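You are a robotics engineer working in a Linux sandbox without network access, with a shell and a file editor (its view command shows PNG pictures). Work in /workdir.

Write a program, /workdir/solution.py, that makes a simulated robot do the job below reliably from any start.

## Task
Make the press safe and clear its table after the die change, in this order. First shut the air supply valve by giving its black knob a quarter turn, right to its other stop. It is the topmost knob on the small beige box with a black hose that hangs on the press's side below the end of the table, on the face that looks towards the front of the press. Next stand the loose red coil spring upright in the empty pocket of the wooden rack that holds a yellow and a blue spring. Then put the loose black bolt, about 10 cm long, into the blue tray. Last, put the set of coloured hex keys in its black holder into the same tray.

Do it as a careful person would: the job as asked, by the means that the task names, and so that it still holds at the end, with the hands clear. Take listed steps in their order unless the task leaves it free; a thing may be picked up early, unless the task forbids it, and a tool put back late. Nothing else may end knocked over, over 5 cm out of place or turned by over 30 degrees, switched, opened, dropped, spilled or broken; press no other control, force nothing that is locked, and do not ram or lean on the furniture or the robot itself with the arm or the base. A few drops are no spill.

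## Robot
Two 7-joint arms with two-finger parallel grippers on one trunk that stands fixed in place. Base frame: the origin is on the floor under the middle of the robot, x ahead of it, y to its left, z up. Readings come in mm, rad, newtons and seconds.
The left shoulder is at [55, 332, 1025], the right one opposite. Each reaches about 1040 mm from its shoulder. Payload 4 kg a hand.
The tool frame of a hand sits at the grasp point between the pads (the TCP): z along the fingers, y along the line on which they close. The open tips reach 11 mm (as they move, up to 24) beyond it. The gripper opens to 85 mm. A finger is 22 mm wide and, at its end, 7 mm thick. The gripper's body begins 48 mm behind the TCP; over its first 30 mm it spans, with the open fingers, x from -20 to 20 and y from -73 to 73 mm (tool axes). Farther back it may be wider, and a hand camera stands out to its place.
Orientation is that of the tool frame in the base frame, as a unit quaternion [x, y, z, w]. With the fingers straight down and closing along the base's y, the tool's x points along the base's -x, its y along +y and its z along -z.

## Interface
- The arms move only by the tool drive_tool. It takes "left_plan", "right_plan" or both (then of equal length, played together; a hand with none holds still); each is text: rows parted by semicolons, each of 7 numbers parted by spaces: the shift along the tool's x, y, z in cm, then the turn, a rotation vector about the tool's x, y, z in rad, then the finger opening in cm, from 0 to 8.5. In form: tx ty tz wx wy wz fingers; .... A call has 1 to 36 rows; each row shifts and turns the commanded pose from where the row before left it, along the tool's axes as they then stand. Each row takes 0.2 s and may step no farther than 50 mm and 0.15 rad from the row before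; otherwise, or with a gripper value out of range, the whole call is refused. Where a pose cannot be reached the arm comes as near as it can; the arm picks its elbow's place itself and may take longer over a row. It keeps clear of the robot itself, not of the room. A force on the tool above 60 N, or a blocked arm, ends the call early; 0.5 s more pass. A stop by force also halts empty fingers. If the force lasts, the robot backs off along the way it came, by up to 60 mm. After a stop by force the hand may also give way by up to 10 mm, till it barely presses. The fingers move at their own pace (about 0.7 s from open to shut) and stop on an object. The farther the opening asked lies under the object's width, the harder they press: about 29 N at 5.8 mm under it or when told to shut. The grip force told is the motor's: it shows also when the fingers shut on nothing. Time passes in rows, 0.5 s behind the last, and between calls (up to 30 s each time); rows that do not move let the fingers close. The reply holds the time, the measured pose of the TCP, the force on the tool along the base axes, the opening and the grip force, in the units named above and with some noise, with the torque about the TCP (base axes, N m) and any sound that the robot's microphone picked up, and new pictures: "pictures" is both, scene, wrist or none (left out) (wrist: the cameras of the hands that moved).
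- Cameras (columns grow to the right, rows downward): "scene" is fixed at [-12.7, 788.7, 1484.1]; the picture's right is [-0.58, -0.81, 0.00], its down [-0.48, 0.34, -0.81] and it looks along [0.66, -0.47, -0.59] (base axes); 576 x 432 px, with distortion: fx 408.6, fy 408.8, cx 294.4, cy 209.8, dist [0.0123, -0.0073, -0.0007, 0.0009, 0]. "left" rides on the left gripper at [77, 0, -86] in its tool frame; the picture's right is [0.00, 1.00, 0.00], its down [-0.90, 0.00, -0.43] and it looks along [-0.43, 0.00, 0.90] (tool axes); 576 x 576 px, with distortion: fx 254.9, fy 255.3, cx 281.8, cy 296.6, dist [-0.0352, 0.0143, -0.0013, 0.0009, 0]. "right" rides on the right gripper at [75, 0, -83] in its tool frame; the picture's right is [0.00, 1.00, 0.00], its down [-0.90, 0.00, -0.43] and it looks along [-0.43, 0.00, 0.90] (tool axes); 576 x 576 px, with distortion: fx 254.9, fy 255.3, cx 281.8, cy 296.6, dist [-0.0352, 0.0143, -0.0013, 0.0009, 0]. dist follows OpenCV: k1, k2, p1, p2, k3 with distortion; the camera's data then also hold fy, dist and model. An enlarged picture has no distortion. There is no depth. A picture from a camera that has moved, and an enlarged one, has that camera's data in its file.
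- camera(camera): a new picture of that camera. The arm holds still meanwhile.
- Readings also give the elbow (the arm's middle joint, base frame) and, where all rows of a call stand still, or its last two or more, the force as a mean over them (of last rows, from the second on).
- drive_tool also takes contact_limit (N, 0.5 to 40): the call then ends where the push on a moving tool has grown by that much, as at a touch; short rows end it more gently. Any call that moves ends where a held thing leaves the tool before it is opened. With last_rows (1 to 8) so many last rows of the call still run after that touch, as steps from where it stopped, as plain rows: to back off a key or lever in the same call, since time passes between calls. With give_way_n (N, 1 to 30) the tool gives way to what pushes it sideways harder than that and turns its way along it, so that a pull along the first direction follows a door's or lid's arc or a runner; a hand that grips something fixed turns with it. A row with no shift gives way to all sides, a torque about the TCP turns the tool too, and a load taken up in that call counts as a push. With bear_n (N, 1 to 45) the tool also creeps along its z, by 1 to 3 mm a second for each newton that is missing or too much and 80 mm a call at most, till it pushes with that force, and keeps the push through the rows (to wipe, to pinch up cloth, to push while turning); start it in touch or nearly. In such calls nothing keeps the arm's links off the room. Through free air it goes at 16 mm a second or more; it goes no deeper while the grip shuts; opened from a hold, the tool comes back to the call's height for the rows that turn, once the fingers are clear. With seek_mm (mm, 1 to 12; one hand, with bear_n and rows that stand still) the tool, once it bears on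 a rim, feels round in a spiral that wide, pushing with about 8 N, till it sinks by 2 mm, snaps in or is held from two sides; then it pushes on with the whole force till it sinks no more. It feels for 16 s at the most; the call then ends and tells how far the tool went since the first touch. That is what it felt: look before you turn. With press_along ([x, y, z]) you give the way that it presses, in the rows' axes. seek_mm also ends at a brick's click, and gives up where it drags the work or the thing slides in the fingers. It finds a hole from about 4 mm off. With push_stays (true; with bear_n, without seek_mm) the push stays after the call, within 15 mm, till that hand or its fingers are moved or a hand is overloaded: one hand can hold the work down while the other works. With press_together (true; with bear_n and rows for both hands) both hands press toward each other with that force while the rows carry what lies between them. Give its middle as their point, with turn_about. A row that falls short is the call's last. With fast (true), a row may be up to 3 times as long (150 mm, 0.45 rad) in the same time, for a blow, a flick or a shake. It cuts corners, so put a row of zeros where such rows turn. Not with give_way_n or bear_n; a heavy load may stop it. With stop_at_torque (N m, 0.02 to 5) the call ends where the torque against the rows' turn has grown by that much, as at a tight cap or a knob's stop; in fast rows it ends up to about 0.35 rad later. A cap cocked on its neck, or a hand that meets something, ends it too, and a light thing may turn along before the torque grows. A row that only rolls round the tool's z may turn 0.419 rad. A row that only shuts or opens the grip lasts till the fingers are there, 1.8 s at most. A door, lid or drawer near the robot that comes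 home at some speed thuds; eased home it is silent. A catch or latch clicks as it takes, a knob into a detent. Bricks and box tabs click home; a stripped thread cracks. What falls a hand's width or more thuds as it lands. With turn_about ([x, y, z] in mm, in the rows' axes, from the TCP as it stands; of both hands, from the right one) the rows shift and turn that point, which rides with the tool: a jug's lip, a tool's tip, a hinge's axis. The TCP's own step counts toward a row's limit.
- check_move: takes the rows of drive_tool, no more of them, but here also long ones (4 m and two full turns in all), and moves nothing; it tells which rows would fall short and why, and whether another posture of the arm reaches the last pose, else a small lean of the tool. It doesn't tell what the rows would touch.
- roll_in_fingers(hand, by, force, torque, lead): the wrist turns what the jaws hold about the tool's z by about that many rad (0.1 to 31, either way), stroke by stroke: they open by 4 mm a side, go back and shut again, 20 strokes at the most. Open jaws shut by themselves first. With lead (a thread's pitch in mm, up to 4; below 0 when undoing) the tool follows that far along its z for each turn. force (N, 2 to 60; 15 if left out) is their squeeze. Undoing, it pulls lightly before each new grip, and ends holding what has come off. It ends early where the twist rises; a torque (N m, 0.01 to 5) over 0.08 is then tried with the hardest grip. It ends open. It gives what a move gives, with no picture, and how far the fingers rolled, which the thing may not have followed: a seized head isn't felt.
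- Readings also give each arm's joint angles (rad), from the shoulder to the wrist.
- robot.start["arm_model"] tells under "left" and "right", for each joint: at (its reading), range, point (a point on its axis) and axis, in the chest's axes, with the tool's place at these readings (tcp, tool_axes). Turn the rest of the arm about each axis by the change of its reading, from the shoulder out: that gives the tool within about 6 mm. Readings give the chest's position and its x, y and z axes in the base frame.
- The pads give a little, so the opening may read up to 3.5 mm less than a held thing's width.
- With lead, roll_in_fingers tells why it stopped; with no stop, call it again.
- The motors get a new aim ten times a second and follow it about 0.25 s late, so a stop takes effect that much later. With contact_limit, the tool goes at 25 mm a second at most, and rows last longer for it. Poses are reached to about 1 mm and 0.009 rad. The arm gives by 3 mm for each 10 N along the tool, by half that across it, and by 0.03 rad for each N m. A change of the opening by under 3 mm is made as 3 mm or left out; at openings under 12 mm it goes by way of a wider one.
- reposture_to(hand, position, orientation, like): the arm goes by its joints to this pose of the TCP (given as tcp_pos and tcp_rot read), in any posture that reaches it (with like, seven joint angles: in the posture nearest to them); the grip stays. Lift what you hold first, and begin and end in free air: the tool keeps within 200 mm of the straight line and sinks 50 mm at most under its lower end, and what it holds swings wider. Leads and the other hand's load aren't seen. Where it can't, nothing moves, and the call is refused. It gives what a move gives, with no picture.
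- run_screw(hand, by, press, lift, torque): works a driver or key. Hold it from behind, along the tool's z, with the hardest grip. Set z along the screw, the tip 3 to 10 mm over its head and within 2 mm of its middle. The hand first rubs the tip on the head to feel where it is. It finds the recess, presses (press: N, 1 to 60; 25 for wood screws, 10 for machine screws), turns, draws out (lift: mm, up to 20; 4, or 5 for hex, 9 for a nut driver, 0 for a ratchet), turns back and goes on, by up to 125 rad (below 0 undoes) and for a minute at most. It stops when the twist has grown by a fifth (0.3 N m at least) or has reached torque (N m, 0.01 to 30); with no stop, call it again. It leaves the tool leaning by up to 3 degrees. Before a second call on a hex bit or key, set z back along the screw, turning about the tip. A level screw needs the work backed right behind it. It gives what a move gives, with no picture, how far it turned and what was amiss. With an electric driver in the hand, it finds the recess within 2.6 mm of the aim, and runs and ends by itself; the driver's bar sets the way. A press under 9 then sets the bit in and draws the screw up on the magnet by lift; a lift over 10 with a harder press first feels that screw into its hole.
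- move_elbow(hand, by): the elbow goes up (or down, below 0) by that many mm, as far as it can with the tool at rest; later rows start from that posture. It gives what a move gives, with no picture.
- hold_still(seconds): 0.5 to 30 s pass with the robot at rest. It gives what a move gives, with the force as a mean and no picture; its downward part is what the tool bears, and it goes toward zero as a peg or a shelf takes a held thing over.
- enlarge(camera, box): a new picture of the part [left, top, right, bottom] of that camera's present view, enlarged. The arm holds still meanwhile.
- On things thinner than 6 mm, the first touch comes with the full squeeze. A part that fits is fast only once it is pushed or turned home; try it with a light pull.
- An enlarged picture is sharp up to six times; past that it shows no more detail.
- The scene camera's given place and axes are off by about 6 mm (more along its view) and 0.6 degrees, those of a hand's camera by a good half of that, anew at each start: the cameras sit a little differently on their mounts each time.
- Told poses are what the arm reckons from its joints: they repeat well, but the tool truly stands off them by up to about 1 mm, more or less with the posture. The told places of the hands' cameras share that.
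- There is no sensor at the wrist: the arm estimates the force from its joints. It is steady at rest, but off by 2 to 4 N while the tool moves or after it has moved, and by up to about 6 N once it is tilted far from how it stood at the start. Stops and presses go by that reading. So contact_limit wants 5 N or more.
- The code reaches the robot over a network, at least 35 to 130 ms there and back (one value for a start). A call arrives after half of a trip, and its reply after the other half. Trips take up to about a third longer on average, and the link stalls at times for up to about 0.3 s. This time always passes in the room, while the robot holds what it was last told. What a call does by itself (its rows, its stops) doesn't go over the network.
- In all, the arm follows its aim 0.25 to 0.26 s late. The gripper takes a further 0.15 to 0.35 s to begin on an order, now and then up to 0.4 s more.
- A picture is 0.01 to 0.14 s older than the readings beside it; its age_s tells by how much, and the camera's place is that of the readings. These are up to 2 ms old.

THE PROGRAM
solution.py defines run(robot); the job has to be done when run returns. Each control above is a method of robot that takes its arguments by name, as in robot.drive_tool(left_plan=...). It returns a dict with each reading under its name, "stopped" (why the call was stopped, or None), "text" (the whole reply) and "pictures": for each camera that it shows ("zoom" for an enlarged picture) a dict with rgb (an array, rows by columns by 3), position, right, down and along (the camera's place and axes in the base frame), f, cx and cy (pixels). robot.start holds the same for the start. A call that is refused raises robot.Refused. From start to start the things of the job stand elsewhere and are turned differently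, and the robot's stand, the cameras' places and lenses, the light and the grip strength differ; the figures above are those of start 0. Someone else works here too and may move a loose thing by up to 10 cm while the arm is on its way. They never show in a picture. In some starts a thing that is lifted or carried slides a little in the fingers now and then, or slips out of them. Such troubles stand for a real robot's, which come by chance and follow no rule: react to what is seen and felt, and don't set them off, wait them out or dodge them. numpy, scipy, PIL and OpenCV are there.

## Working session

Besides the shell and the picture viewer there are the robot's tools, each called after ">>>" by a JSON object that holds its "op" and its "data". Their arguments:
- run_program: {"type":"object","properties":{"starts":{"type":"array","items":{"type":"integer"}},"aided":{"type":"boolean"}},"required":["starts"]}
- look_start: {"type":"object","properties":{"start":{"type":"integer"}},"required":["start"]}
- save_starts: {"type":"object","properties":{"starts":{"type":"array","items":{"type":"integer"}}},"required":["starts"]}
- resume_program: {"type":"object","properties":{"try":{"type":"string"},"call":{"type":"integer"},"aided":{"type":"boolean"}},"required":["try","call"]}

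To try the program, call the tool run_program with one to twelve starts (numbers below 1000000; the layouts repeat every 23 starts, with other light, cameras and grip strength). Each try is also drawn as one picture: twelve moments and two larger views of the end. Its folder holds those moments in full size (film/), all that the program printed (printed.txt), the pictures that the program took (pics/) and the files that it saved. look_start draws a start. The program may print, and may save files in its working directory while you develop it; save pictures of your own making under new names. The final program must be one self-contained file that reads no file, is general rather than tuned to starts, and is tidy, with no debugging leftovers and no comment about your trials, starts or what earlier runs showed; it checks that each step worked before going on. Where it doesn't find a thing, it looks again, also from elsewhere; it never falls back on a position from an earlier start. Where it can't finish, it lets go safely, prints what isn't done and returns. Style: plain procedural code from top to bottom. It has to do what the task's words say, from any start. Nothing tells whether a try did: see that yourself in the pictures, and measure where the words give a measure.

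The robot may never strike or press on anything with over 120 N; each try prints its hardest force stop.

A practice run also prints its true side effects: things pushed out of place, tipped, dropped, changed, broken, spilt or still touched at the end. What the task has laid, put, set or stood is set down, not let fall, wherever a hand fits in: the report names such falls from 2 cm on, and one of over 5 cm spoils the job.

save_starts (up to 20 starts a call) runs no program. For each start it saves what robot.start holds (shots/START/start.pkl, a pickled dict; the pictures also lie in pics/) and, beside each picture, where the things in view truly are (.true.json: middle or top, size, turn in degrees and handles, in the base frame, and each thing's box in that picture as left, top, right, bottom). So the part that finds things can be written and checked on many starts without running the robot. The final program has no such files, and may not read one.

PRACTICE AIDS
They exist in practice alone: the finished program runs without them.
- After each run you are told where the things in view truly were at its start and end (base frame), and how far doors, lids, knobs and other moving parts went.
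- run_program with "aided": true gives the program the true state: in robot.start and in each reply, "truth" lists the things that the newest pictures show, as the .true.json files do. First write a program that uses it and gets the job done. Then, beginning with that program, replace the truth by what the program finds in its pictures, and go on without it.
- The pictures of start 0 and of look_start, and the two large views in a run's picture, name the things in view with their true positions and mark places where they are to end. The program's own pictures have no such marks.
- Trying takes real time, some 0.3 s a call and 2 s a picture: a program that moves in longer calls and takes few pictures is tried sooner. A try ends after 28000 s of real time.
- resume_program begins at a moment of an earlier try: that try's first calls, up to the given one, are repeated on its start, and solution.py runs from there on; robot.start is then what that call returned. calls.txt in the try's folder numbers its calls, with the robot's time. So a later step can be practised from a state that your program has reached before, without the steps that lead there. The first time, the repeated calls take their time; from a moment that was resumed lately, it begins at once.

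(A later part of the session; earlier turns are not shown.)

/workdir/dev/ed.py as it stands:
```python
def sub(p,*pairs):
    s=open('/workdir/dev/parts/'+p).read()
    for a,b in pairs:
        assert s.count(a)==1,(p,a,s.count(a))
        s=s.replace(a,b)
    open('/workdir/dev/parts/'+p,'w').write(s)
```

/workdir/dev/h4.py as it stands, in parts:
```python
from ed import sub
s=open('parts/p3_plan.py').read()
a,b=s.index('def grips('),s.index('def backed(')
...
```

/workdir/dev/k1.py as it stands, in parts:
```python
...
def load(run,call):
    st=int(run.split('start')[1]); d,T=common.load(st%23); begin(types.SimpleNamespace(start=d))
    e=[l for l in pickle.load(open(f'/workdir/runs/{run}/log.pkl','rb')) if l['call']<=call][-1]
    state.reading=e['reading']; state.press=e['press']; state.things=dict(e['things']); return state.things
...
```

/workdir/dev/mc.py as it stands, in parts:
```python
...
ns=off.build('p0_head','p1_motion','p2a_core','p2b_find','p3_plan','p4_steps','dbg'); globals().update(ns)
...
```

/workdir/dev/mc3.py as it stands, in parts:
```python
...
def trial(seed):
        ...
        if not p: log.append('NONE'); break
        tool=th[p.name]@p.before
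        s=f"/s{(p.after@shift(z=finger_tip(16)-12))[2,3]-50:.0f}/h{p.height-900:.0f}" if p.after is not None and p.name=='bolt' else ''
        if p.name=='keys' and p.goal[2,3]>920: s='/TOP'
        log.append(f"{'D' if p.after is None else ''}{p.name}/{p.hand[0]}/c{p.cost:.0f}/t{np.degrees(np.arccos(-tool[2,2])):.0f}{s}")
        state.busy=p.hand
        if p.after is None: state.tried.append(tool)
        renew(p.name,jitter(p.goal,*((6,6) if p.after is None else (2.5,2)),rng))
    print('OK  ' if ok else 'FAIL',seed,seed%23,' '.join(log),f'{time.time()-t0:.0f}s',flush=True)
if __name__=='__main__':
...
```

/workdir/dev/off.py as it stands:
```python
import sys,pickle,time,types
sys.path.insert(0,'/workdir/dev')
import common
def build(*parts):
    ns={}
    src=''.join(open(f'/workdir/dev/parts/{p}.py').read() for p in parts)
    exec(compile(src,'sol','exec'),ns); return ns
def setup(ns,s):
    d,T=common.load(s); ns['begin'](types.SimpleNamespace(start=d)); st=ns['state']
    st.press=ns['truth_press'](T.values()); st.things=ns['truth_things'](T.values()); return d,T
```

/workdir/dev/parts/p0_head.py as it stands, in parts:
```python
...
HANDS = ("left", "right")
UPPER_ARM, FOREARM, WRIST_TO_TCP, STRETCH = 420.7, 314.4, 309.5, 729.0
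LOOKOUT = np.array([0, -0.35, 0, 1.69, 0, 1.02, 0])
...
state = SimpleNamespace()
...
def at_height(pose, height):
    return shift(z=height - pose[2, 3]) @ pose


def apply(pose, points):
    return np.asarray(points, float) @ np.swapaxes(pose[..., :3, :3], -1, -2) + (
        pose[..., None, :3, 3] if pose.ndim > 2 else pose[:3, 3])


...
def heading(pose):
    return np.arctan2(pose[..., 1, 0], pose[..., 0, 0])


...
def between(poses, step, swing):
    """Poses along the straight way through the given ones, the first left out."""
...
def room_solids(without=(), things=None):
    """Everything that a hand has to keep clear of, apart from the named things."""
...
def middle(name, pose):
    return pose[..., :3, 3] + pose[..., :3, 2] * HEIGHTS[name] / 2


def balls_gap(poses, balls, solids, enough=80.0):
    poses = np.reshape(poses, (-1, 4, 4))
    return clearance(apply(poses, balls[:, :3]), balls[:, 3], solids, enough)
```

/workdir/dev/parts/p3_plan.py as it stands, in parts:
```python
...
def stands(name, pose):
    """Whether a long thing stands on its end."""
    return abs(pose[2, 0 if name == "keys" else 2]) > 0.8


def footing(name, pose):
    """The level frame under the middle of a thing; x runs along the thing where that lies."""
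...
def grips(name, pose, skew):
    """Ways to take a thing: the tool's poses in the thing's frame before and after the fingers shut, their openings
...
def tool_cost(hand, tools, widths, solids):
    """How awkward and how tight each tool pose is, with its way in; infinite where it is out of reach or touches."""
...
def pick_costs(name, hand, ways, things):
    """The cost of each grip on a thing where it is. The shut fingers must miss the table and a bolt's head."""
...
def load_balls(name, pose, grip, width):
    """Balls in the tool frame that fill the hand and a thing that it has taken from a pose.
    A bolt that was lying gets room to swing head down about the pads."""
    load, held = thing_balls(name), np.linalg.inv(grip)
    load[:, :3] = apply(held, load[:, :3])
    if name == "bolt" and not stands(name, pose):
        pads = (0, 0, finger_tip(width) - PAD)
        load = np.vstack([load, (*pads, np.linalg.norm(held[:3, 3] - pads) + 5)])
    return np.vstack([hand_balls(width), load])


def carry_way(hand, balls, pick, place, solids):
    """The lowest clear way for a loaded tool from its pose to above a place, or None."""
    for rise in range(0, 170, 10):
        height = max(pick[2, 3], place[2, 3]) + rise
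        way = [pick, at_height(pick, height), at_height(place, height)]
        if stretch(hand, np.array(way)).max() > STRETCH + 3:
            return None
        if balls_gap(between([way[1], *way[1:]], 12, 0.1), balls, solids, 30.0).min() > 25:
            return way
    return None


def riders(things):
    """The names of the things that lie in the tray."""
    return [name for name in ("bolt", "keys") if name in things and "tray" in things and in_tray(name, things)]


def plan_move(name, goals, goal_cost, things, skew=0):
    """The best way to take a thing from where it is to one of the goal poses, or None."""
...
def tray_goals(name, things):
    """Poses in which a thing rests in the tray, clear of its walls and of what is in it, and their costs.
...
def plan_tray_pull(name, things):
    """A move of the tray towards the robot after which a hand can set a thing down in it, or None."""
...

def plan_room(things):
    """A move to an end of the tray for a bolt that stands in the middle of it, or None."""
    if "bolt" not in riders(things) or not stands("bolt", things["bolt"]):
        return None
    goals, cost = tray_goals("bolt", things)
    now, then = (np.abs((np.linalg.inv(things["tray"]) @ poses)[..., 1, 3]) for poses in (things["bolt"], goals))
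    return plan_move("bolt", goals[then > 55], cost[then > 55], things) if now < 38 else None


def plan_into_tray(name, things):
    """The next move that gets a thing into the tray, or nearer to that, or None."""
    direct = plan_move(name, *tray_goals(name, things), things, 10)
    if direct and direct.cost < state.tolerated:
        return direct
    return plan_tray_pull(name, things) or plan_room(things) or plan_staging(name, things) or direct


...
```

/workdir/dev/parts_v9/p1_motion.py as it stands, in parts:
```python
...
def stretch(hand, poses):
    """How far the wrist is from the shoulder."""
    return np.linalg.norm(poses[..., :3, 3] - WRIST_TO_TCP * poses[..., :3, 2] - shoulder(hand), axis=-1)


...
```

```bash
cd /workdir/dev; cat > z2.py <<'EOF'
from mc import *
def b(p):
    if not p: return None
    tool=state.things[p.name]@p.before
    return f"{p.name}/{p.hand[0]}/c{p.cost:.1f}/t{np.degrees(np.arccos(-tool[2,2])):.0f}"
for seed in map(int,sys.argv[1].split(',')):
    off.setup(ns,seed%23)
    for h in HANDS: state.reading[h+'_joint angles']=LOOKOUT
    state.press,th,state.tray_home=pickle.load(open(f'/tmp/mc3_{seed}.pkl','rb')); state.things=th
    q=np.linalg.inv(th['tray'])@footing('bolt',th['bolt'])
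    print(seed,'tray',th['tray'][:2,3].round(),np.degrees(heading(th['tray'])).round(),'bolt in tray',q[:2,3].round(),np.degrees(heading(q)).round(), 'press x',apply(np.linalg.inv(state.press),th['tray'][:3,3]).round())
    print(b(plan_room(th)),b(plan_tray_pull('bolt',th)))
EOF
python z2.py 105,108; cat m_a.txt m_b.txt | grep -c OK;  cat m_a.txt m_b.txt | grep FAIL
```

```text
105 tray [1020.   -6.] 74.0 bolt in tray [ 11. -22.] -159.0 press x [393.  90. 900.]
None tray/l/c5.0/t60
108 tray [1007.  -52.] -48.0 bolt in tray [-6. 12.] -168.0 press x [378.  97. 900.]
None tray/r/c3.8/t60
49
FAIL 105 13 | keys/r/c4/t50 keys/r/c4/t15 keys/r/c4/t15 keys/r/c4/t15 keys/r/c4/t15 keys/r/c4/t20 keys/r/c4/t15 keys/r/c4/t20 372s
FAIL 108 16 | keys/r/c8/t65 keys/r/c4/t15 keys/r/c4/t15 keys/r/c4/t15 keys/r/c4/t15 keys/r/c4/t15 keys/r/c4/t15 keys/r/c4/t15 137s
FAIL 11 11 bolt/r/c6/t31/s-1/h141 tray/r/c3/t45 bolt/r/c6/t10/s-0/h120 bolt/r/c6/t15/s-0/h121 bolt/r/c6/t10/s-0/h120 bolt/r/c6/t15/s-0/h121 bolt/r/c6/t18/s-1/h101 bolt/r/c6/t15/s-0/h121 46s
```

```bash
cd /workdir/dev; python - <<'EOF'
from ed import sub
s=open('parts/p3_plan.py').read()
a=s.index('def plan_room'); b=s.index('def plan_into_tray')
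sub('p3_plan.py',(s[a:b],'''def plan_room(things):
    """The next move that gets a bolt that stands in the middle of the tray to an end of it, or None."""
    to_tray = np.linalg.inv(things["tray"])
    if "bolt" not in riders(things) or not stands("bolt", things["bolt"]) or abs((to_tray @ things["bolt"])[1, 3]) > 38:
        return None
    goals, cost = tray_goals("bolt", things)
    at_end = np.abs((to_tray @ goals)[:, 1, 3]) > 55
    return plan_move("bolt", goals[at_end], cost[at_end], things) or plan_tray_pull("bolt", things)


'''))
s=open('mc3.py').read()
s=s.replace("    print('OK  ' if ok","    if not ok: pickle.dump((state.press,th,state.tray_home),open(f'/tmp/mc3_{seed}.pkl','wb'))\n    print('OK  ' if ok")
open('mc3.py','w').write(s)
EOF
N=4 python mc3.py 11, ; cat > z3.py <<'EOF'
from mc import *
seed=int(sys.argv[1]); name=sys.argv[2]
off.setup(ns,seed%23)
for h in HANDS: state.reading[h+'_joint angles']=LOOKOUT
state.press,th,state.tray_home=pickle.load(open(f'/tmp/mc3_{seed}.pkl','rb')); state.things=th
for k,v in th.items(): print(k,middle(k,v).round(),np.degrees(heading(footing(k,v) if k==name else v)).round(),apply(np.linalg.inv(state.press),v[:3,3]).round())
cw,bp=ns['carry_way'],ns['best_posture']; C=[]
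def c(*a): r=cw(*a); C.append(('way',a[0],r is not None,stretch(a[0],a[2]).round(),stretch(a[0],a[3]).round())); return r
def b(*a): r=bp(*a); C.append(('post',a[0],r is not None)); return r
ns['carry_way'],ns['best_posture']=c,b
g,gc=tray_goals(name,th); w=grips(name,th[name],10); others=room_solids((name,'table'),th)
for h in HANDS:
    pc=pick_costs(name,h,w,th); ks=np.unique(w.kinds[np.isfinite(pc)]); print(h,'kinds',len(ks),pc.min())
    rows=[]
    order=np.argsort(pc)[:np.isfinite(pc).sum()]
    for n,i in enumerate(order[np.sort(np.unique(w.kinds[order],return_index=True)[1])]):
        t=(tool_cost(h,g@w.after[i],(w.shut+16,w.shut),others)+gc).min()
        if np.isfinite(t): rows.append((n,round(pc[i],1),round(t,1),round(np.degrees(np.arccos(-(th[name]@w.after[i])[2,2])))))
    print(rows[:20])
p=plan_move(name,g,gc,th,10); print(p and p.cost); print(C[:30])
EOF
python z3.py 11 bolt
```

```text
FAIL 11 11 bolt/r/c6/t31/s-1/h141 tray/r/c3/t45 bolt/r/c6/t10/s-0/h120 bolt/r/c6/t15/s-0/h121 37s
spring [ 812. -410.  956.] 0.0 [ 139. -310.  912.]
rack [ 870. -410.  922.] 0.0 [ 197. -310.  900.]
bolt [ 762. -243.  916.] 32.0 [  46. -169.  923.]
tray [800. -61. 937.] 177.0 [126.  39. 900.]
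keys [ 834. -270.  914.] 80.0 [ 161. -170.  900.]
left kinds 2 8.207726917729111
[]
right kinds 131 1.679608377750761
[(1, np.float64(2.1), np.float64(4.8), 15), (5, np.float64(2.4), np.float64(6.1), 15), (9, np.float64(2.7), np.float64(4.0), 20), (16, np.float64(3.1), np.float64(3.3), 25), (22, np.float64(3.3), np.float64(5.6), 15), (23, np.float64(3.3), np.float64(4.2), 20), (24, np.float64(3.3), np.float64(6.1), 15), (26, np.float64(3.4), np.float64(3.3), 25), (33, np.float64(3.6), np.float64(2.6), 30), (36, np.float64(3.6), np.float64(7.4), 15), (43, np.float64(3.9), np.float64(5.3), 20), (45, np.float64(3.9), np.float64(2.6), 35), (60, np.float64(4.3), np.float64(4.5), 25), (74, np.float64(4.5), np.float64(5.5), 20), (77, np.float64(4.5), np.float64(4.6), 25), (79, np.float64(4.6), np.float64(6.9), 15), (84, np.float64(4.7), np.float64(4.4), 30), (96, np.float64(4.9), np.float64(3.8), 35), (99, np.float64(5.0), np.float64(2.8), 40), (126, np.float64(6.0), np.float64(3.8), 40)]
None
[('way', 'right', False, np.float64(665.0), np.float64(725.0)), ('way', 'right', False, np.float64(665.0), np.float64(724.0)), ('way', 'right', False, np.float64(665.0), np.float64(729.0)), ('way', 'right', False, np.float64(672.0), np.float64(725.0)), ('way', 'right', False, np.float64(672.0), np.float64(726.0)), ('way', 'right', False, np.float64(647.0), np.float64(705.0)), ('way', 'right', False, np.float64(647.0), np.float64(704.0)), ('way', 'right', False, np.float64(647.0), np.float64(706.0)), ('way', 'right', False, np.float64(622.0), np.float64(705.0)), ('way', 'right', False, np.float64(622.0), np.float64(684.0)), ('way', 'right', False, np.float64(622.0), np.float64(709.0)), ('way', 'right', False, np.float64(678.0), np.float64(728.0)), ('way', 'right', False, np.float64(653.0),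 np.float64(713.0)), ('way', 'right', False, np.float64(653.0), np.float64(711.0)), ('way', 'right', False, np.float64(653.0), np.float64(713.0)), ('way', 'right', False, np.float64(665.0), np.float64(729.0)), ('way', 'right', False, np.float64(665.0), np.float64(725.0)), ('way', 'right', False, np.float64(665.0), np.float64(724.0)), ('way', 'right', False, np.float64(629.0), np.float64(691.0)), ('way', 'right', False, np.float64(629.0), np.float64(685.0)), ('way', 'right', False, np.float64(629.0), np.float64(686.0)), ('way', 'right', False, np.float64(604.0), np.float64(690.0)), ('way', 'right', False, np.float64(604.0), np.float64(685.0)), ('way', 'right', False, np.float64(604.0), np.float64(685.0)), ('way', 'right', False, np.float64(672.0), np.float64(725.0)), ('way', 'right', False, np.float64(672.0), np.float64(726.0))]
```

```bash
cd /workdir/dev; pkill -f mc3.py; python - <<'EOF'
from ed import sub
s=open('parts/p3_plan.py').read()
a=s.index('def carry_way'); b=s.index('def riders')
sub('p3_plan.py',(s[a:b],'''def carry_way(hand, balls, pick, place, solids):
    """A low, clear way for a loaded tool from its pose to above a place, or None.
    Where the arm reaches high enough, the way leaves room for the load to slide down a bit in the fingers."""
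    found = None
    for rise in range(0, 180, 10):
        height = max(pick[2, 3], place[2, 3]) + rise
        way = [pick, at_height(pick, height), at_height(place, height)]
        if stretch(hand, np.array(way)).max() > STRETCH + 3:
            break
        gap = balls_gap(between([way[1], *way[1:]], 12, 0.1), balls, solids, 30.0).min()
        if gap > 18:
            found = way
        if gap > 24:
            break
    return found


'''),('np.linalg.norm(held[:3, 3] - pads) + 5)','np.linalg.norm(held[:3, 3] - pads) - 10)'))
EOF
(N=8 nohup python mc3.py 0 69 > m_b.txt 2>&1 &); (N=8 MODE=up timeout 560 python mc3.py 105,108,122,123,124,125,126,127,128,129,130,131,132,133 > m_a.txt 2>&1 ); cat m_a.txt m_b.txt
```

```text
OK   105 13 | tray/l/c5/t60 bolt/l/c5/t55/s30/h181 keys/r/c4/t50 tray/r/c4/t35 keys/r/c6/t35 | tray/l/c6/t60 | 44s
OK   108 16 | tray/r/c4/t60 bolt/r/c6/t60/s30/h180 keys/r/c7/t60 tray/r/c3/t50 keys/r/c6/t35 | tray/r/c6/t60 | 25s
OK   122 7 | tray/l/c3/t20 keys/l/c7/t20 | tray/l/c5/t40 | 30s
FAIL 123 8 | Dkeys/r/c6/t60 keys/r/c6/t45 tray/l/c5/t55 keys/r/c4/t15 keys/r/c4/t15 keys/r/c4/t15 keys/r/c4/t15 keys/r/c4/t15 50s
OK   124 9 | bolt/r/c5/t50/s30/h182 tray/l/c4/t50 keys/r/c6/t35 | tray/l/c6/t50 | 17s
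OK   125 10 | tray/l/c3/t15 keys/l/c6/t15 | tray/l/c4/t50 | 16s
OK   126 11 | keys/r/c5/t40 tray/r/c4/t45 keys/r/c5/t35 | tray/l/c4/t55 | 11s
OK   127 12 | keys/l/c5/t25 | | 1s
OK   128 13 | tray/l/c5/t60 bolt/r/c7/t60/s30/h180 keys/r/c4/t50 tray/l/c4/t55 keys/r/c6/t35 | tray/l/c6/t60 | 47s
OK   129 14 | tray/r/c5/t60 bolt/r/c5/t55/s30/h191 keys/r/c7/t55 tray/r/c4/t50 keys/r/c5/t35 | tray/r/c5/t60 | 13s
OK   130 15 | keys/r/c6/t40 tray/r/c4/t45 keys/r/c5/t35 | tray/r/c4/t50 | 7s
OK   131 16 | keys/r/c8/t65 tray/r/c4/t60 keys/r/c7/t30 | tray/r/c6/t60 | 19s
OK   132 17 | bolt/l/c5/t60/s30/h180 tray/l/c3/t30 keys/r/c6/t35 | tray/r/c4/t50 | 14s
OK   133 18 | keys/l/c7/t30 | | 1s
OK   0 0 bolt/l/c4/t10/s-8/h144 | keys/l/c8/t55 keys/l/c5/t30 | | 16s
OK   1 1 tray/l/c4/t50 bolt/l/c4/t30/s-9/h145 | Dkeys/r/c5/t48 tray/l/c3/t20 keys/l/c7/t50/TOP | tray/l/c6/t50 | 35s
OK   2 2 tray/l/c4/t50 bolt/r/c5/t35/s-9/h145 | Dkeys/r/c8/t56 keys/r/c6/t50 keys/r/c5/t35 | tray/r/c4/t55 | 24s
OK   3 3 tray/l/c4/t35 bolt/r/c6/t20/s7/h165 | keys/r/c4/t45 keys/r/c5/t15 | tray/r/c4/t50 | 36s
OK   4 4 bolt/r/c5/t16/s-0/h80 tray/r/c3/t50 bolt/r/c6/t25/s7/h165 | keys/r/c5/t40/TOP | tray/r/c4/t50 | 36s
OK   5 5 tray/l/c3/t15 bolt/l/c6/t15/s-0/h155 | Dkeys/l/c5/t44 keys/l/c5/t45/TOP | tray/l/c3/t40 | 20s
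OK   6 6 bolt/r/c6/t40/s7/h91 tray/r/c4/t60 bolt/r/c6/t25/s7/h165 | Dkeys/r/c5/t56 keys/r/c6/t40/TOP | tray/r/c5/t60 | 46s
OK   7 7 bolt/l/c5/t25/s-9/h145 | keys/l/c7/t35/TOP | | 4s
OK   8 8 tray/l/c4/t60 bolt/l/c5/t35/s-1/h155 | Dkeys/r/c6/t60 keys/r/c5/t50 keys/r/c7/t35/TOP | tray/r/c6/t60 | 33s
OK   9 9 tray/l/c4/t50 bolt/r/c6/t35/s-1/h145 | tray/r/c3/t25 keys/r/c6/t25/TOP | tray/l/c6/t55 | 13s
OK   10 10 bolt/l/c5/t30/s-9/h145 | keys/l/c5/t25 | | 5s
OK   11 11 bolt/r/c6/t31/s-1/h81 tray/r/c4/t45 bolt/r/c7/t25/s7/h155 | keys/r/c5/t40 keys/r/c5/t40/TOP | tray/l/c5/t55 | 23s
OK   12 12 bolt/l/c5/t25/s-9/h145 | keys/l/c7/t30/TOP | | 4s
```

```bash
cd /workdir/dev; python z2.py 123; python - <<'EOF'
import pickle,glob,numpy as np
out=[]
for f in sorted(glob.glob('/workdir/runs/0[3-7]*/log.pkl')):
    L=pickle.load(open(f,'rb')); th=L[-1].get('things') or {}
    if 'tray' in th and 'bolt' in th and th['bolt'][2,2]>.99:
        q=(np.linalg.inv(th['tray'])@th['bolt'])[:2,3]
        if abs(q[0])<70 and abs(q[1])<100: out.append((round(abs(q[1])),round(abs(q[0]))))
print(sorted(out))
EOF
```

```text
123 tray [755.  46.] 106.0 bolt in tray [31. 44.] 100.0 press x [127.  99. 900.]
None None
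[(48, 26), (53, 18), (53, 25), (54, 20), (54, 27), (55, 15), (55, 20), (55, 38), (56, 16), (57, 12), (57, 21), (57, 23), (57, 25), (57, 25), (57, 26), (57, 27), (58, 23), (58, 23), (58, 23), (58, 24), (58, 24), (58, 24), (59, 21), (59, 22), (59, 22), (59, 22), (59, 22), (59, 22), (59, 23), (59, 23), (59, 23), (59, 23), (59, 24), (59, 24), (59, 24), (59, 24), (59, 24), (59, 24), (59, 24), (59, 24), (59, 25), (59, 25), (59, 25), (59, 25), (59, 25), (59, 26), (59, 26), (60, 18), (60, 21), (60, 21), (60, 21), (60, 22), (60, 22), (60, 22), (60, 22), (60, 23), (60, 23), (60, 24), (60, 25), (60, 25), (60, 27), (61, 20), (61, 22), (61, 22), (61, 23), (61, 23), (61, 24), (61, 24), (61, 24), (61, 25), (62, 23), (62, 24), (62, 24), (62, 27), (68, 3), (71, 20), (81, 41)]
```

```bash
pkill -f mc3.py; cd /workdir/dev; ls; cat final.sh; grep -n "def plan_room" -A45 parts/p3_plan.py parts/p4_steps.py | head -90
```

```text
a.txt
an.py
avg.pkl
b.txt
c1.py
c2.py
c3.py
c4.py
c5.py
common.py
data.py
ds.py
e1.py
e10.py
e11.py
e12.py
e13.py
e14.py
e2.py
e3.py
e4.py
e5.py
e6.py
e7.py
e8.py
e9.py
ed.py
exp1.py
exp2.py
exp3.py
exp4.py
exp5.py
exp6.py
exp7.py
exp8.py
f1.py
f2.py
f3.py
f4.py
f5.py
f6.py
f7.py
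f8.py
f9.py
final.sh
final_v1.py
final_v2.py
final_v3.py
final_v4.py
g1.py
g2.py
g3.py
g4.py
g5.py
g6.py
g7.py
h1.py
h2.py
h3.py
h4.py
k1.py
k2.py
k3.py
k4.py
keysviews.pkl
kin.py
m0.png
m1.png
m2.png
m3.png
m_a.txt
m_b.txt
m_k1.txt
m_k2.txt
m_new.txt
m_old.txt
m_s.txt
mc.py
mc2.py
mc3.py
mc_a.txt
mc_b.txt
mc_fail_3244.pkl
mc_fail_5030.pkl
mc_fail_5053.pkl
mc_fail_6063.pkl
mk.sh
mont.py
mounts.pkl
mounts4.pkl
o1.txt
o2.txt
ob1.txt
ob2.txt
obs.pkl
off.py
ortho.py
parts
parts_v1
parts_v2
parts_v3
parts_v4
parts_v5
parts_v6
parts_v7
parts_v8
parts_v9
res0.pkl
res1.pkl
s1.py
s2.py
s3.py
s4.py
skip.py
summ.py
t.png
t1.png
t1.py
t10.py
t11.py
t2.png
t2.py
t3.py
t4.py
t5.py
t6.py
t7.py
t8.py
t9.py
t_bolt.png
t_keys.png
tile.py
truecal.pkl
tumble.py
tune.py
v1.py
v10.py
v11.py
v2.py
v3.py
v4.py
v5.py
v6.py
v7.py
v8.py
v9.py
vant.py
vs.py
x1.py
x2.py
x3.py
x4.py
x5.py
x6.py
x7.py
x8.py
x9.py
xlib.py
y1.py
y2.py
y3.py
z1.py
z2.py
z3.py
#!/bin/bash
cd /workdir/dev; cat parts/p0_head.py parts/p1_motion.py parts/p2a_core.py parts/p2b_find.py parts/p3_plan.py parts/p4_steps.py > ../solution.py; python -m py_compile ../solution.py
parts/p3_plan.py:307:def plan_room(things):
parts/p3_plan.py-308-    """The next move that gets a bolt that stands in the middle of the tray to an end of it, or None."""
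parts/p3_plan.py-309-    to_tray = np.linalg.inv(things["tray"])
parts/p3_plan.py-310-    if "bolt" not in riders(things) or not stands("bolt", things["bolt"]) or abs((to_tray @ things["bolt"])[1, 3]) > 38:
parts/p3_plan.py-311-        return None
parts/p3_plan.py-312-    goals, cost = tray_goals("bolt", things)
parts/p3_plan.py-313-    at_end = np.abs((to_tray @ goals)[:, 1, 3]) > 55
parts/p3_plan.py-314-    return plan_move("bolt", goals[at_end], cost[at_end], things) or plan_tray_pull("bolt", things)
parts/p3_plan.py-315-
parts/p3_plan.py-316-
parts/p3_plan.py-317-def plan_into_tray(name, things):
parts/p3_plan.py-318-    """The next move that gets a thing into the tray, or nearer to that, or None."""
parts/p3_plan.py-319-    direct = plan_move(name, *tray_goals(name, things), things, 10)
parts/p3_plan.py-320-    if direct and direct.cost < state.tolerated:
parts/p3_plan.py-321-        return direct
parts/p3_plan.py-322-    return plan_tray_pull(name, things) or plan_room(things) or plan_staging(name, things) or direct
parts/p3_plan.py-323-
parts/p3_plan.py-324-
parts/p3_plan.py-325-def plan_tray_back(things):
parts/p3_plan.py-326-    """A move of the tray to where it stood, or as near to that as a hand gets it."""
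parts/p3_plan.py-327-    goals = between([things["tray"], state.tray_home], 5, 0.05)[::-1][:5]
parts/p3_plan.py-328-    return plan_move("tray", goals, np.arange(len(goals)) * 1.0, things)
parts/p3_plan.py-329-
parts/p3_plan.py-330-
parts/p3_plan.py-331-def knob_grip(knob, angle, lean):
parts/p3_plan.py-332-    """The tool's pose with the pads on the sides of the knob's blade. The lean tells how far the fingers point along
parts/p3_plan.py-333-    x and z, which keeps the hand off the press's bed, and which way round the hand is."""
parts/p3_plan.py-334-    z = unit(np.array([lean[0], -1, lean[1]]))
parts/p3_plan.py-335-    y = unit(np.cross(z, lean[2] * np.array([-np.sin(angle), 0, np.cos(angle)])))
parts/p3_plan.py-336-    return knob @ make_pose((0, 25, 0), np.column_stack([np.cross(y, z), y, z])) @ shift(z=8 - finger_tip(12))
parts/p3_plan.py-337-
parts/p3_plan.py-338-
parts/p3_plan.py-339-def plan_valve(knob):
parts/p3_plan.py-340-    """The hand, its lean and its first posture with which the knob is turned with the most room."""
parts/p3_plan.py-341-    most, best = 0, None
parts/p3_plan.py-342-    for hand, *lean in product(HANDS, (0.2, 0.25, 0.3, 0.35), (0, -0.1, -0.2), (1, -1)):
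parts/p3_plan.py-343-        grip = knob_grip(knob, KNOB_OPEN, lean)
parts/p3_plan.py-344-        poses = [grip @ shift(z=-HOVER), grip, grip @ spin("z", -1.0), grip @ spin("z", -1.8)]
parts/p3_plan.py-345-        room = min(balls_gap(between(poses, 20, 0.1), hand_balls(35), room_solids(("valve box",))).min(), 20)
parts/p3_plan.py-346-        joints = best_posture(hand, poses, room_solids()) if room > max(most, 5) else None
parts/p3_plan.py-347-        if joints is not None:
parts/p3_plan.py-348-            links = arm_gap(hand, follow(hand, joints, poses)[0][0], room_solids()).min()
parts/p3_plan.py-349-            score = min(room, links / 2) - 10 * np.hypot(*lean[:2])
parts/p3_plan.py-350-            if score > most:
parts/p3_plan.py-351-                most, best = score, (hand, lean, joints)
parts/p3_plan.py-352-    if best is None:
```

```bash
cd /workdir/dev; cat parts/p3_plan.py
```

```text
# ---------------------------------------------------------------- planning a pick and a place

def stands(name, pose):
    """Whether a long thing stands on its end."""
    return abs(pose[2, 0 if name == "keys" else 2]) > 0.8


def footing(name, pose):
    """The level frame under the middle of a thing; x runs along the thing where that lies."""
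    balls = thing_balls(name)
    centres = apply(pose, balls[:, :3])
    along = pose[:3, 0 if (name == "keys") != stands(name, pose) else 2]
    floor = max((centres[:, 2] - balls[:, 3]).min(), TABLE_Z)
    return make_pose((*middle(name, pose)[:2], floor), turn("z", np.arctan2(along[1], along[0])))


def plain_rest(name, pose):
    """The pose on a level frame without slots that is most like the way a thing rests now."""
    poses = [rest.pose for rest in rests(name, USUAL_RESTS[name] + ODD_RESTS[name]) if not rest.favour]
    return max(poses, key=lambda rest: rest[2, :3] @ pose[2, :3])


def grips(name, pose, skew):
    """Ways to take a thing: the tool's poses in the thing's frame before and after the fingers shut, their openings
    at those times, a cost, and a number that is the same for grips that hold the thing alike. The shutting fingers
    may turn a lying thing by up to skew (degrees). A lying bolt is best held near its heavy head."""
    frame, ends, askew = footing(name, pose), (0, np.pi), 0
    axis = middle(name, pose)[2] - frame[2, 3]
    on_edge = name == "keys" and abs(pose[2, 1]) > 0.7
    width = {"spring": 2 * SPRING_RADIUS, "bolt": 2 * BOLT_RADIUS, "keys": KEYS_SIZE[1 + on_edge], "tray": 3.0}[name]
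    if name == "tray":
        side, along, tilt, roll = grid(np.arange(4), np.linspace(-1, 1, 15), np.radians(np.arange(-65, 66, 5)), ends)
        run, out = TRAY_SIZE[side % 2] / 2, TRAY_SIZE[1 - side % 2] / 2
        frame, spot = pose, spin("z", side * np.pi / 2) @ shift(along * (run - 26), out - 2, TRAY_SIZE[2] - 6)
        cost, kinds = np.abs(tilt), np.arange(len(side))
    elif stands(name, pose):
        azimuths = np.radians(np.arange(0, 360, 90 if name == "keys" else 10))
        azimuth, tilt, roll = grid(azimuths, np.radians(np.arange(10, 71, 5)), [0])
        spot = spin("z", azimuth) @ shift(z=2 * axis - 20)
        cost, kinds = 0.5 * np.abs(tilt - 0.5), tilt
    else:
        leans = [0] if name == "keys" else np.radians((0, -15, 15, -28, 28))
        alongs = (-16, -8, 0, 8, 16) if name == "bolt" else (-32, -16, 0, 16)
        skews, tilts = np.radians(np.arange(-skew, skew + 1, 10)), np.radians(np.arange(0, 66, 5))
        end, along, lean, askew, tilt, roll = grid(ends, alongs, leans, skews, tilts, ends)
        lift = np.maximum(4 + PAD * np.cos(tilt) + 11 * np.sin(tilt) - axis, 0) + 0.3 * width * np.abs(lean)
        spot = spin("z", end) @ shift(along, 0, axis) @ spin("x", lean) @ shift(z=lift)
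        off_head = (name == "bolt") * along * np.cos(end)
        cost = 4 * askew ** 2 + np.abs(along) / 30 + off_head / 10 + 0.5 * tilt + 2 * np.abs(lean)
        kinds = np.round(1000 * along + 100 * tilt + 100 * roll + 7 * lean + (name == "bolt") * end, 2)
    spot, pad = np.linalg.inv(pose) @ frame @ spot, shift(z=PAD - finger_tip(width))
    return SimpleNamespace(before=spot @ make_pose(rotation=pointing(askew, tilt, roll)) @ pad,
                           after=spot @ make_pose(rotation=pointing(0, tilt, roll)) @ pad,
                           open=min(width + 28 + (skew > 10) * 22, 85), shut=width, cost=cost, kinds=kinds)


def backed(tools, length):
    """Tool poses on the way back from a grip, which runs between straight up and back along the fingers."""
    return make_pose(unit((0, 0, 1) - tools[..., :3, 2]) * length) @ tools


def tool_cost(hand, tools, widths, solids):
    """How awkward and how tight each tool pose is, with its way in; infinite where it is out of reach or touches."""
    cost = np.full(len(tools), np.inf)
    reach = stretch(hand, tools)
    outward = unit((tools[:, :3, 3] - shoulder(hand)) * (1, 1, 0))
    facing = np.sum(outward * (tools[:, :3, 2] + tools[:, :3, 0]), 1)
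    rows = np.flatnonzero((reach < STRETCH) & (reach > 330) & (facing > -0.8) & (tools[:, 2, 2] < -0.2))
    gaps = np.full(len(tools), 20.0)
    for width, back in [(width, 0) for width in widths] + [(widths[0], back) for back in (15, 35, 60, 90)]:
        gaps[rows] = np.minimum(gaps[rows], balls_gap(backed(tools[rows], back), hand_balls(width), solids, 20.0))
        rows = rows[gaps[rows] > 3]
    cost[rows] = (12 / gaps + np.maximum(reach - 690, 0) / 30 + 0.7 * (1.4 - facing))[rows]
    for tried in state.tried:
        cost += 2 * (np.linalg.norm((tools - tried)[:, :3] * (60, 60, 60, 1), axis=(1, 2)) < 25)
    return cost


def pick_costs(name, hand, ways, things):
    """The cost of each grip on a thing where it is. The shut fingers must miss the table and a bolt's head."""
    picks, parts = things[name] @ ways.before, thing_solids(name, things[name])
    cost = ways.cost + tool_cost(hand, picks, (ways.open,), room_solids((name, "table"), things) + parts)
    rows = np.flatnonzero(np.isfinite(cost))
    missed = [furniture("table")] + (parts[1:] if name == "bolt" else [])
    cost[rows[balls_gap(picks[rows], hand_balls(ways.shut), missed) < 2]] = np.inf
    return cost


def load_balls(name, pose, grip, width):
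    """Balls in the tool frame that fill the hand and a thing that it has taken from a pose.
    A bolt that was lying gets room to swing head down about the pads."""
    load, held = thing_balls(name), np.linalg.inv(grip)
    load[:, :3] = apply(held, load[:, :3])
    if name == "bolt" and not stands(name, pose):
        pads = (0, 0, finger_tip(width) - PAD)
        load = np.vstack([load, (*pads, np.linalg.norm(held[:3, 3] - pads) - 10)])
    return np.vstack([hand_balls(width), load])


def carry_way(hand, balls, pick, place, solids):
    """A low, clear way for a loaded tool from its pose to above a place, or None.
    Where the arm reaches high enough, the way leaves room for the load to slide down a bit in the fingers."""
    found = None
    for rise in range(0, 180, 10):
        height = max(pick[2, 3], place[2, 3]) + rise
        way = [pick, at_height(pick, height), at_height(place, height)]
        if stretch(hand, np.array(way)).max() > STRETCH + 3:
            break
        gap = balls_gap(between([way[1], *way[1:]], 12, 0.1), balls, solids, 30.0).min()
        if gap > 18:
            found = way
        if gap > 24:
            break
    return found


def riders(things):
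    """The names of the things that lie in the tray."""
    return [name for name in ("bolt", "keys") if name in things and "tray" in things and in_tray(name, things)]


def plan_move(name, goals, goal_cost, things, skew=0):
    """The best way to take a thing from where it is to one of the goal poses, or None."""
    if not len(goals):
        return None
    ways, best = grips(name, things[name], skew), None
    picks, solids = things[name] @ ways.before, room_solids((name,), things)
    others = room_solids((name, "table", *(riders(things) if name == "tray" else ())), things)
    for hand in HANDS:
        cost = pick_costs(name, hand, ways, things) + 0.3 * (hand != state.busy)
        if name == "tray":
            cost += (110 - (picks - things[name])[:, :3, 3] @ unit((goals[0] - things[name])[:3, 3])) / 80
            cost[stretch(hand, goals[:, None] @ ways.after).min(0) > STRETCH] = np.inf
        order = np.argsort(cost)[:np.isfinite(cost).sum()]
        for index in order[np.sort(np.unique(ways.kinds[order], return_index=True)[1])][:40]:
            if best and cost[index] + goal_cost.min() + 0.6 > best.cost:
                break
            places = goals @ ways.after[index]
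            total = cost[index] + goal_cost + tool_cost(hand, places, (ways.shut + RELEASE, ways.shut), others)
            for choice in np.argsort(total)[:3]:
                if total[choice] >= (best.cost - 0.1 if best else np.inf):
                    break
                pick, place = picks[index], places[choice]
                load = load_balls(name, things[name], ways.after[index], ways.shut)
                way = [pick] if name == "tray" else carry_way(hand, load, pick, place, solids)
                if way is None:
                    continue
                joints = best_posture(hand, [backed(pick, HOVER), *way, place, backed(place, 90)], solids)
                if joints is not None:
                    best = SimpleNamespace(name=name, hand=hand, before=ways.before[index], after=ways.after[index],
                                           open=ways.open, shut=ways.shut, goal=goals[choice], height=way[-1][2, 3],
                                           joints=joints, cost=total[choice])
                    break
    return best


def pocket(things):
    """The frame on the floor of the rack's free pocket."""
    return things["rack"] @ shift(-POCKET_PITCH, 0, POCKET_FLOOR)


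def pocket_goals(things):
    """The poses in which the spring stands in the free pocket, on either end, and their costs."""
    goals = pocket(things) @ spin("z", np.radians(np.arange(0, 360, 5)))
    goals = np.concatenate([goals, goals @ shift(z=SPRING_LENGTH) @ spin("x", np.pi)])
    return goals, np.zeros(len(goals))


def tray_goals(name, things):
    """Poses in which a thing rests in the tray, clear of its walls and of what is in it, and their costs.
    The bolt goes to an end, to leave room; where it lies in the way all the same, the keys may rest on its shank."""
    x, y, yaw = grid(np.arange(-48, 49, 12), np.arange(-75, 76, 15), np.radians(np.arange(0, 360, 10)))
    goals = things["tray"] @ shift(x, y, TRAY_FLOOR) @ spin("z", yaw) @ plain_rest(name, things[name])
    solids, cost = thing_solids("tray", things["tray"])[:4], 0
    if name == "bolt":
        cost = (75 - np.abs(y)) / 10 + (48 - np.abs(x)) / 60 if stands(name, things[name]) else 1 - np.abs(y) / 25
    elif "bolt" in riders(things):
        solids += thing_solids("bolt", things["bolt"])
        on_top = (balls_gap(goals, thing_balls(name), solids[4:]) < -6) & (not stands("bolt", things["bolt"]))
        goals, cost = shift(z=36 * on_top) @ goals, 1.5 * on_top
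    gaps = balls_gap(goals, thing_balls(name), solids, 25.0)
    return goals[gaps > 7], (cost + 20 / np.maximum(gaps, 1))[gaps > 7]


def tray_pulls(things):
    """The states of the table after the tray is drawn towards the robot by more and more."""
    if "tray" not in things:
        return
    tray = things["tray"]
    room = apply(np.linalg.inv(state.press), tray[:3, 3])[0] - FURNITURE["table"][0] - 100
    straighten = np.clip(wrap(np.pi / 2 - heading(tray), np.pi), -0.5, 0.5)
    pulls = np.arange((room - 25) % 55 + 25, room + 1, 55)
    for pull, (side, angle) in product(pulls, ((0, 0), (-0.25, 0), (-0.15, straighten))):
        move = make_pose(state.press[:3, :3] @ (-pull, side * pull, 0)) @ tray @ spin("z", angle) @ np.linalg.inv(tray)
        yield {name: move @ pose if name in ("tray", *riders(things)) else pose for name, pose in things.items()}


def staging_goals(name, things):
    """Free places on the table, clear of its slots and of the tray's way, where a hand can take a thing steeply."""
    x, y, yaw = grid(np.arange(90, 340, 25), np.arange(-220, -70, 25), np.radians(np.arange(0, 360, 15)))
    frames = state.press @ shift(x, y, TABLE_Z) @ spin("z", yaw)
    goals = frames @ plain_rest(name, things[name])
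    solids = room_solids((name, "table"), things)
    solids += [solid for pulled in list(tray_pulls(things))[::2] for solid in thing_solids("tray", pulled["tray"])]
    slots = [box(state.press, (x - 5, x + 5, -640, 200, 800, 1000)) for x in (15, *SLOTS)]
    gaps = balls_gap(goals, thing_balls(name), solids + slots, 50.0)
    moved = np.linalg.norm(goals - things[name], axis=(1, 2)) > 30
    cost = np.min([tool_cost(hand, frames @ make_pose((0, 0, 30), pointing(end, tilt)), (64,), solids) + 3 * tilt
                   for hand, end, tilt in product(HANDS, (0, np.pi), (0.25, 0.45, 0.6))], 0) + 20 / np.maximum(gaps, 1)
    good = (gaps > 12) & moved & np.isfinite(cost)
    return goals[good], cost[good]


def plan_tray_pull(name, things):
    """A move of the tray towards the robot after which a hand can set a thing down in it, or None."""
    solids = room_solids(("tray", "table", *riders(things)), things)
    for pulled in tray_pulls(things):
        if balls_gap(between([things["tray"], pulled["tray"]], 20, 1), thing_balls("tray"), solids)[1:].min() < 4:
            continue
        onward = plan_move(name, *tray_goals(name, pulled), pulled, 10)
        plan = onward and onward.cost < state.tolerated and plan_move("tray", pulled["tray"][None], np.zeros(1), things)
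        if plan:
            return plan
    return None


def drag_touches(name, pose, solids):
    """Ways to put the fingertips on top of a lying thing, shut or spread along it: hand, opening, poses and costs."""
    frame = footing(name, pose)
    half = {"spring": SPRING_RADIUS, "bolt": BOLT_RADIUS, "keys": KEYS_SIZE[2] / 2}[name]
    top = at_height(frame, middle(name, pose)[2] + half)
    for width, alongs, azimuths, rolls in ((0, (-30, 0, 30), np.arange(0, 360, 15), (0, -0.7, 0.7)),
                                           (SPREAD, (0,), (90, 270), (0,))):
        along, azimuth, tilt, roll = grid(alongs, np.radians(azimuths), np.radians(np.arange(20, 73, 4)), rolls)
        corner = shift(11, -7 * np.sign(roll), -finger_tip(width))
        tools = top @ shift(along) @ make_pose(rotation=pointing(azimuth, tilt, roll)) @ corner
        for hand in HANDS:
            cost = tool_cost(hand, backed(tools, NEAR), (SPREAD,), solids) / 10 + np.abs(along) / 30 + 8 * np.abs(roll)
            yield hand, width, tools, cost + tool_cost(hand, tools, (width,), solids) + tilt


def drag_tracks(name, things, solids):
    """Clear tracks for a lying thing that do not lead it into a slot: its moves along each, its turn, and a cost that
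    tells how hard it is to take at the end. Tight turns cost more, as the fingertips slip in them."""
    pose, frame = things[name], footing(name, things[name])
    ways, start, share = grips(name, pose, 30), np.linalg.inv(state.press) @ frame, np.linspace(0, 1, 8)
    for back, side, angle in product((0, 35, 70, 105), (-50, 0, 50, 100, 150), np.radians((0, -20, 20, -40, 40))):
        track, length = shift(-back * share, side * share) @ start @ spin("z", angle * share), np.hypot(back, side)
        astride = np.abs(track[:, 0, 3, None] - SLOTS).min(1) < SLOT_WIDTH - 50 * np.abs(track[:, 0, 0])
        moves = state.press @ track @ np.linalg.inv(frame)
        if not (length or angle) or astride[-1] or np.any(astride[1:] > astride[:-1]) or track[-1, 0, 3] < 90:
            continue
        if np.all(balls_gap(moves[1:] @ pose, thing_balls(name), solids) >= np.minimum(2 * np.arange(1, 8), 6)):
            cost = min(pick_costs(name, hand, ways, {**things, name: moves[-1] @ pose}).min() for hand in HANDS)
            remote = 12 + np.hypot(*(track[-1, :2, 3] - (270, -130))) / 20
            yield moves, angle, min(cost, remote) + length / 150 + abs(angle) + 6 * (length < 30 + 55 * abs(angle))


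def plan_drag(name, things):
    """A slide of a lying thing under lightly pressing fingertips to where a hand can take it, or None.
    It takes two spread tips to turn the thing on the way."""
    pose, solids = things[name], room_solids((name, "table"), things)
    if stands(name, pose):
        return None
    touches, best, least = list(drag_touches(name, pose, solids)), None, np.inf
    for (moves, angle, later), (hand, width, tools, cost) in product(drag_tracks(name, things, solids), touches):
        rows = np.flatnonzero(later + cost < least)
        if (angle and not width) or not len(rows):
            continue
        underway = np.max([tool_cost(hand, move @ tools[rows], (width,), solids) for move in moves[[2, 4, 7]]], 0)
        total = later + cost[rows] + underway
        if total.min() < least:
            way = moves @ tools[rows[np.argmin(total)]]
            joints = best_posture(hand, [backed(way[0], HOVER), *way, backed(way[-1], 90)], solids)
            if joints is not None:
                least = total.min()
                best = SimpleNamespace(name=name, hand=hand, before=np.linalg.inv(pose) @ way[0], after=None,
                                       open=SPREAD, shut=width, goal=moves[-1] @ pose, joints=joints, cost=least)
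    return best


def in_tray(name, things):
    """Whether the middle of a thing lies within the tray's walls and below its rim."""
    place = apply(np.linalg.inv(things["tray"]), middle(name, things[name]))
    return bool(np.all(np.abs(place) < TRAY_SIZE / (2, 2, 1) - (12, 12, 0)))


def in_pocket(things):
    """Whether the spring stands upright on the floor of the free pocket."""
    place = apply(np.linalg.inv(pocket(things)), middle("spring", things["spring"]))
    return bool(abs(things["spring"][2, 2]) > 0.98 and np.all(np.abs(place - (0, 0, SPRING_LENGTH / 2)) < 12))


def plan_staging(name, things):
    """A move or a drag that leaves a thing where it is easier to take, or None."""
    goals = staging_goals(name, things)
    return plan_move(name, *goals, things, 10) or plan_move(name, *goals, things, 30) or plan_drag(name, things)


def plan_spring(things):
    """A move of the spring into its pocket; where it leans or is hard to take, first one to a better place."""
    leans = 0.1 < abs(things["spring"][2, 2]) < 0.98
    direct = None if leans else plan_move("spring", *pocket_goals(things), things)
    return direct or plan_staging("spring", things)


def plan_room(things):
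    """The next move that gets a bolt that stands in the middle of the tray to an end of it, or None."""
    to_tray = np.linalg.inv(things["tray"])
    if "bolt" not in riders(things) or not stands("bolt", things["bolt"]) or abs((to_tray @ things["bolt"])[1, 3]) > 38:
        return None
    goals, cost = tray_goals("bolt", things)
    at_end = np.abs((to_tray @ goals)[:, 1, 3]) > 55
    return plan_move("bolt", goals[at_end], cost[at_end], things) or plan_tray_pull("bolt", things)


def plan_into_tray(name, things):
    """The next move that gets a thing into the tray, or nearer to that, or None."""
    direct = plan_move(name, *tray_goals(name, things), things, 10)
    if direct and direct.cost < state.tolerated:
        return direct
    return plan_tray_pull(name, things) or plan_room(things) or plan_staging(name, things) or direct


def plan_tray_back(things):
    """A move of the tray to where it stood, or as near to that as a hand gets it."""
    goals = between([things["tray"], state.tray_home], 5, 0.05)[::-1][:5]
    return plan_move("tray", goals, np.arange(len(goals)) * 1.0, things)


def knob_grip(knob, angle, lean):
    """The tool's pose with the pads on the sides of the knob's blade. The lean tells how far the fingers point along
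    x and z, which keeps the hand off the press's bed, and which way round the hand is."""
    z = unit(np.array([lean[0], -1, lean[1]]))
    y = unit(np.cross(z, lean[2] * np.array([-np.sin(angle), 0, np.cos(angle)])))
    return knob @ make_pose((0, 25, 0), np.column_stack([np.cross(y, z), y, z])) @ shift(z=8 - finger_tip(12))


def plan_valve(knob):
    """The hand, its lean and its first posture with which the knob is turned with the most room."""
    most, best = 0, None
    for hand, *lean in product(HANDS, (0.2, 0.25, 0.3, 0.35), (0, -0.1, -0.2), (1, -1)):
        grip = knob_grip(knob, KNOB_OPEN, lean)
        poses = [grip @ shift(z=-HOVER), grip, grip @ spin("z", -1.0), grip @ spin("z", -1.8)]
        room = min(balls_gap(between(poses, 20, 0.1), hand_balls(35), room_solids(("valve box",))).min(), 20)
        joints = best_posture(hand, poses, room_solids()) if room > max(most, 5) else None
        if joints is not None:
            links = arm_gap(hand, follow(hand, joints, poses)[0][0], room_solids()).min()
            score = min(room, links / 2) - 10 * np.hypot(*lean[:2])
            if score > most:
                most, best = score, (hand, lean, joints)
    if best is None:
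        raise Trouble("the valve is out of reach")
    return best
```

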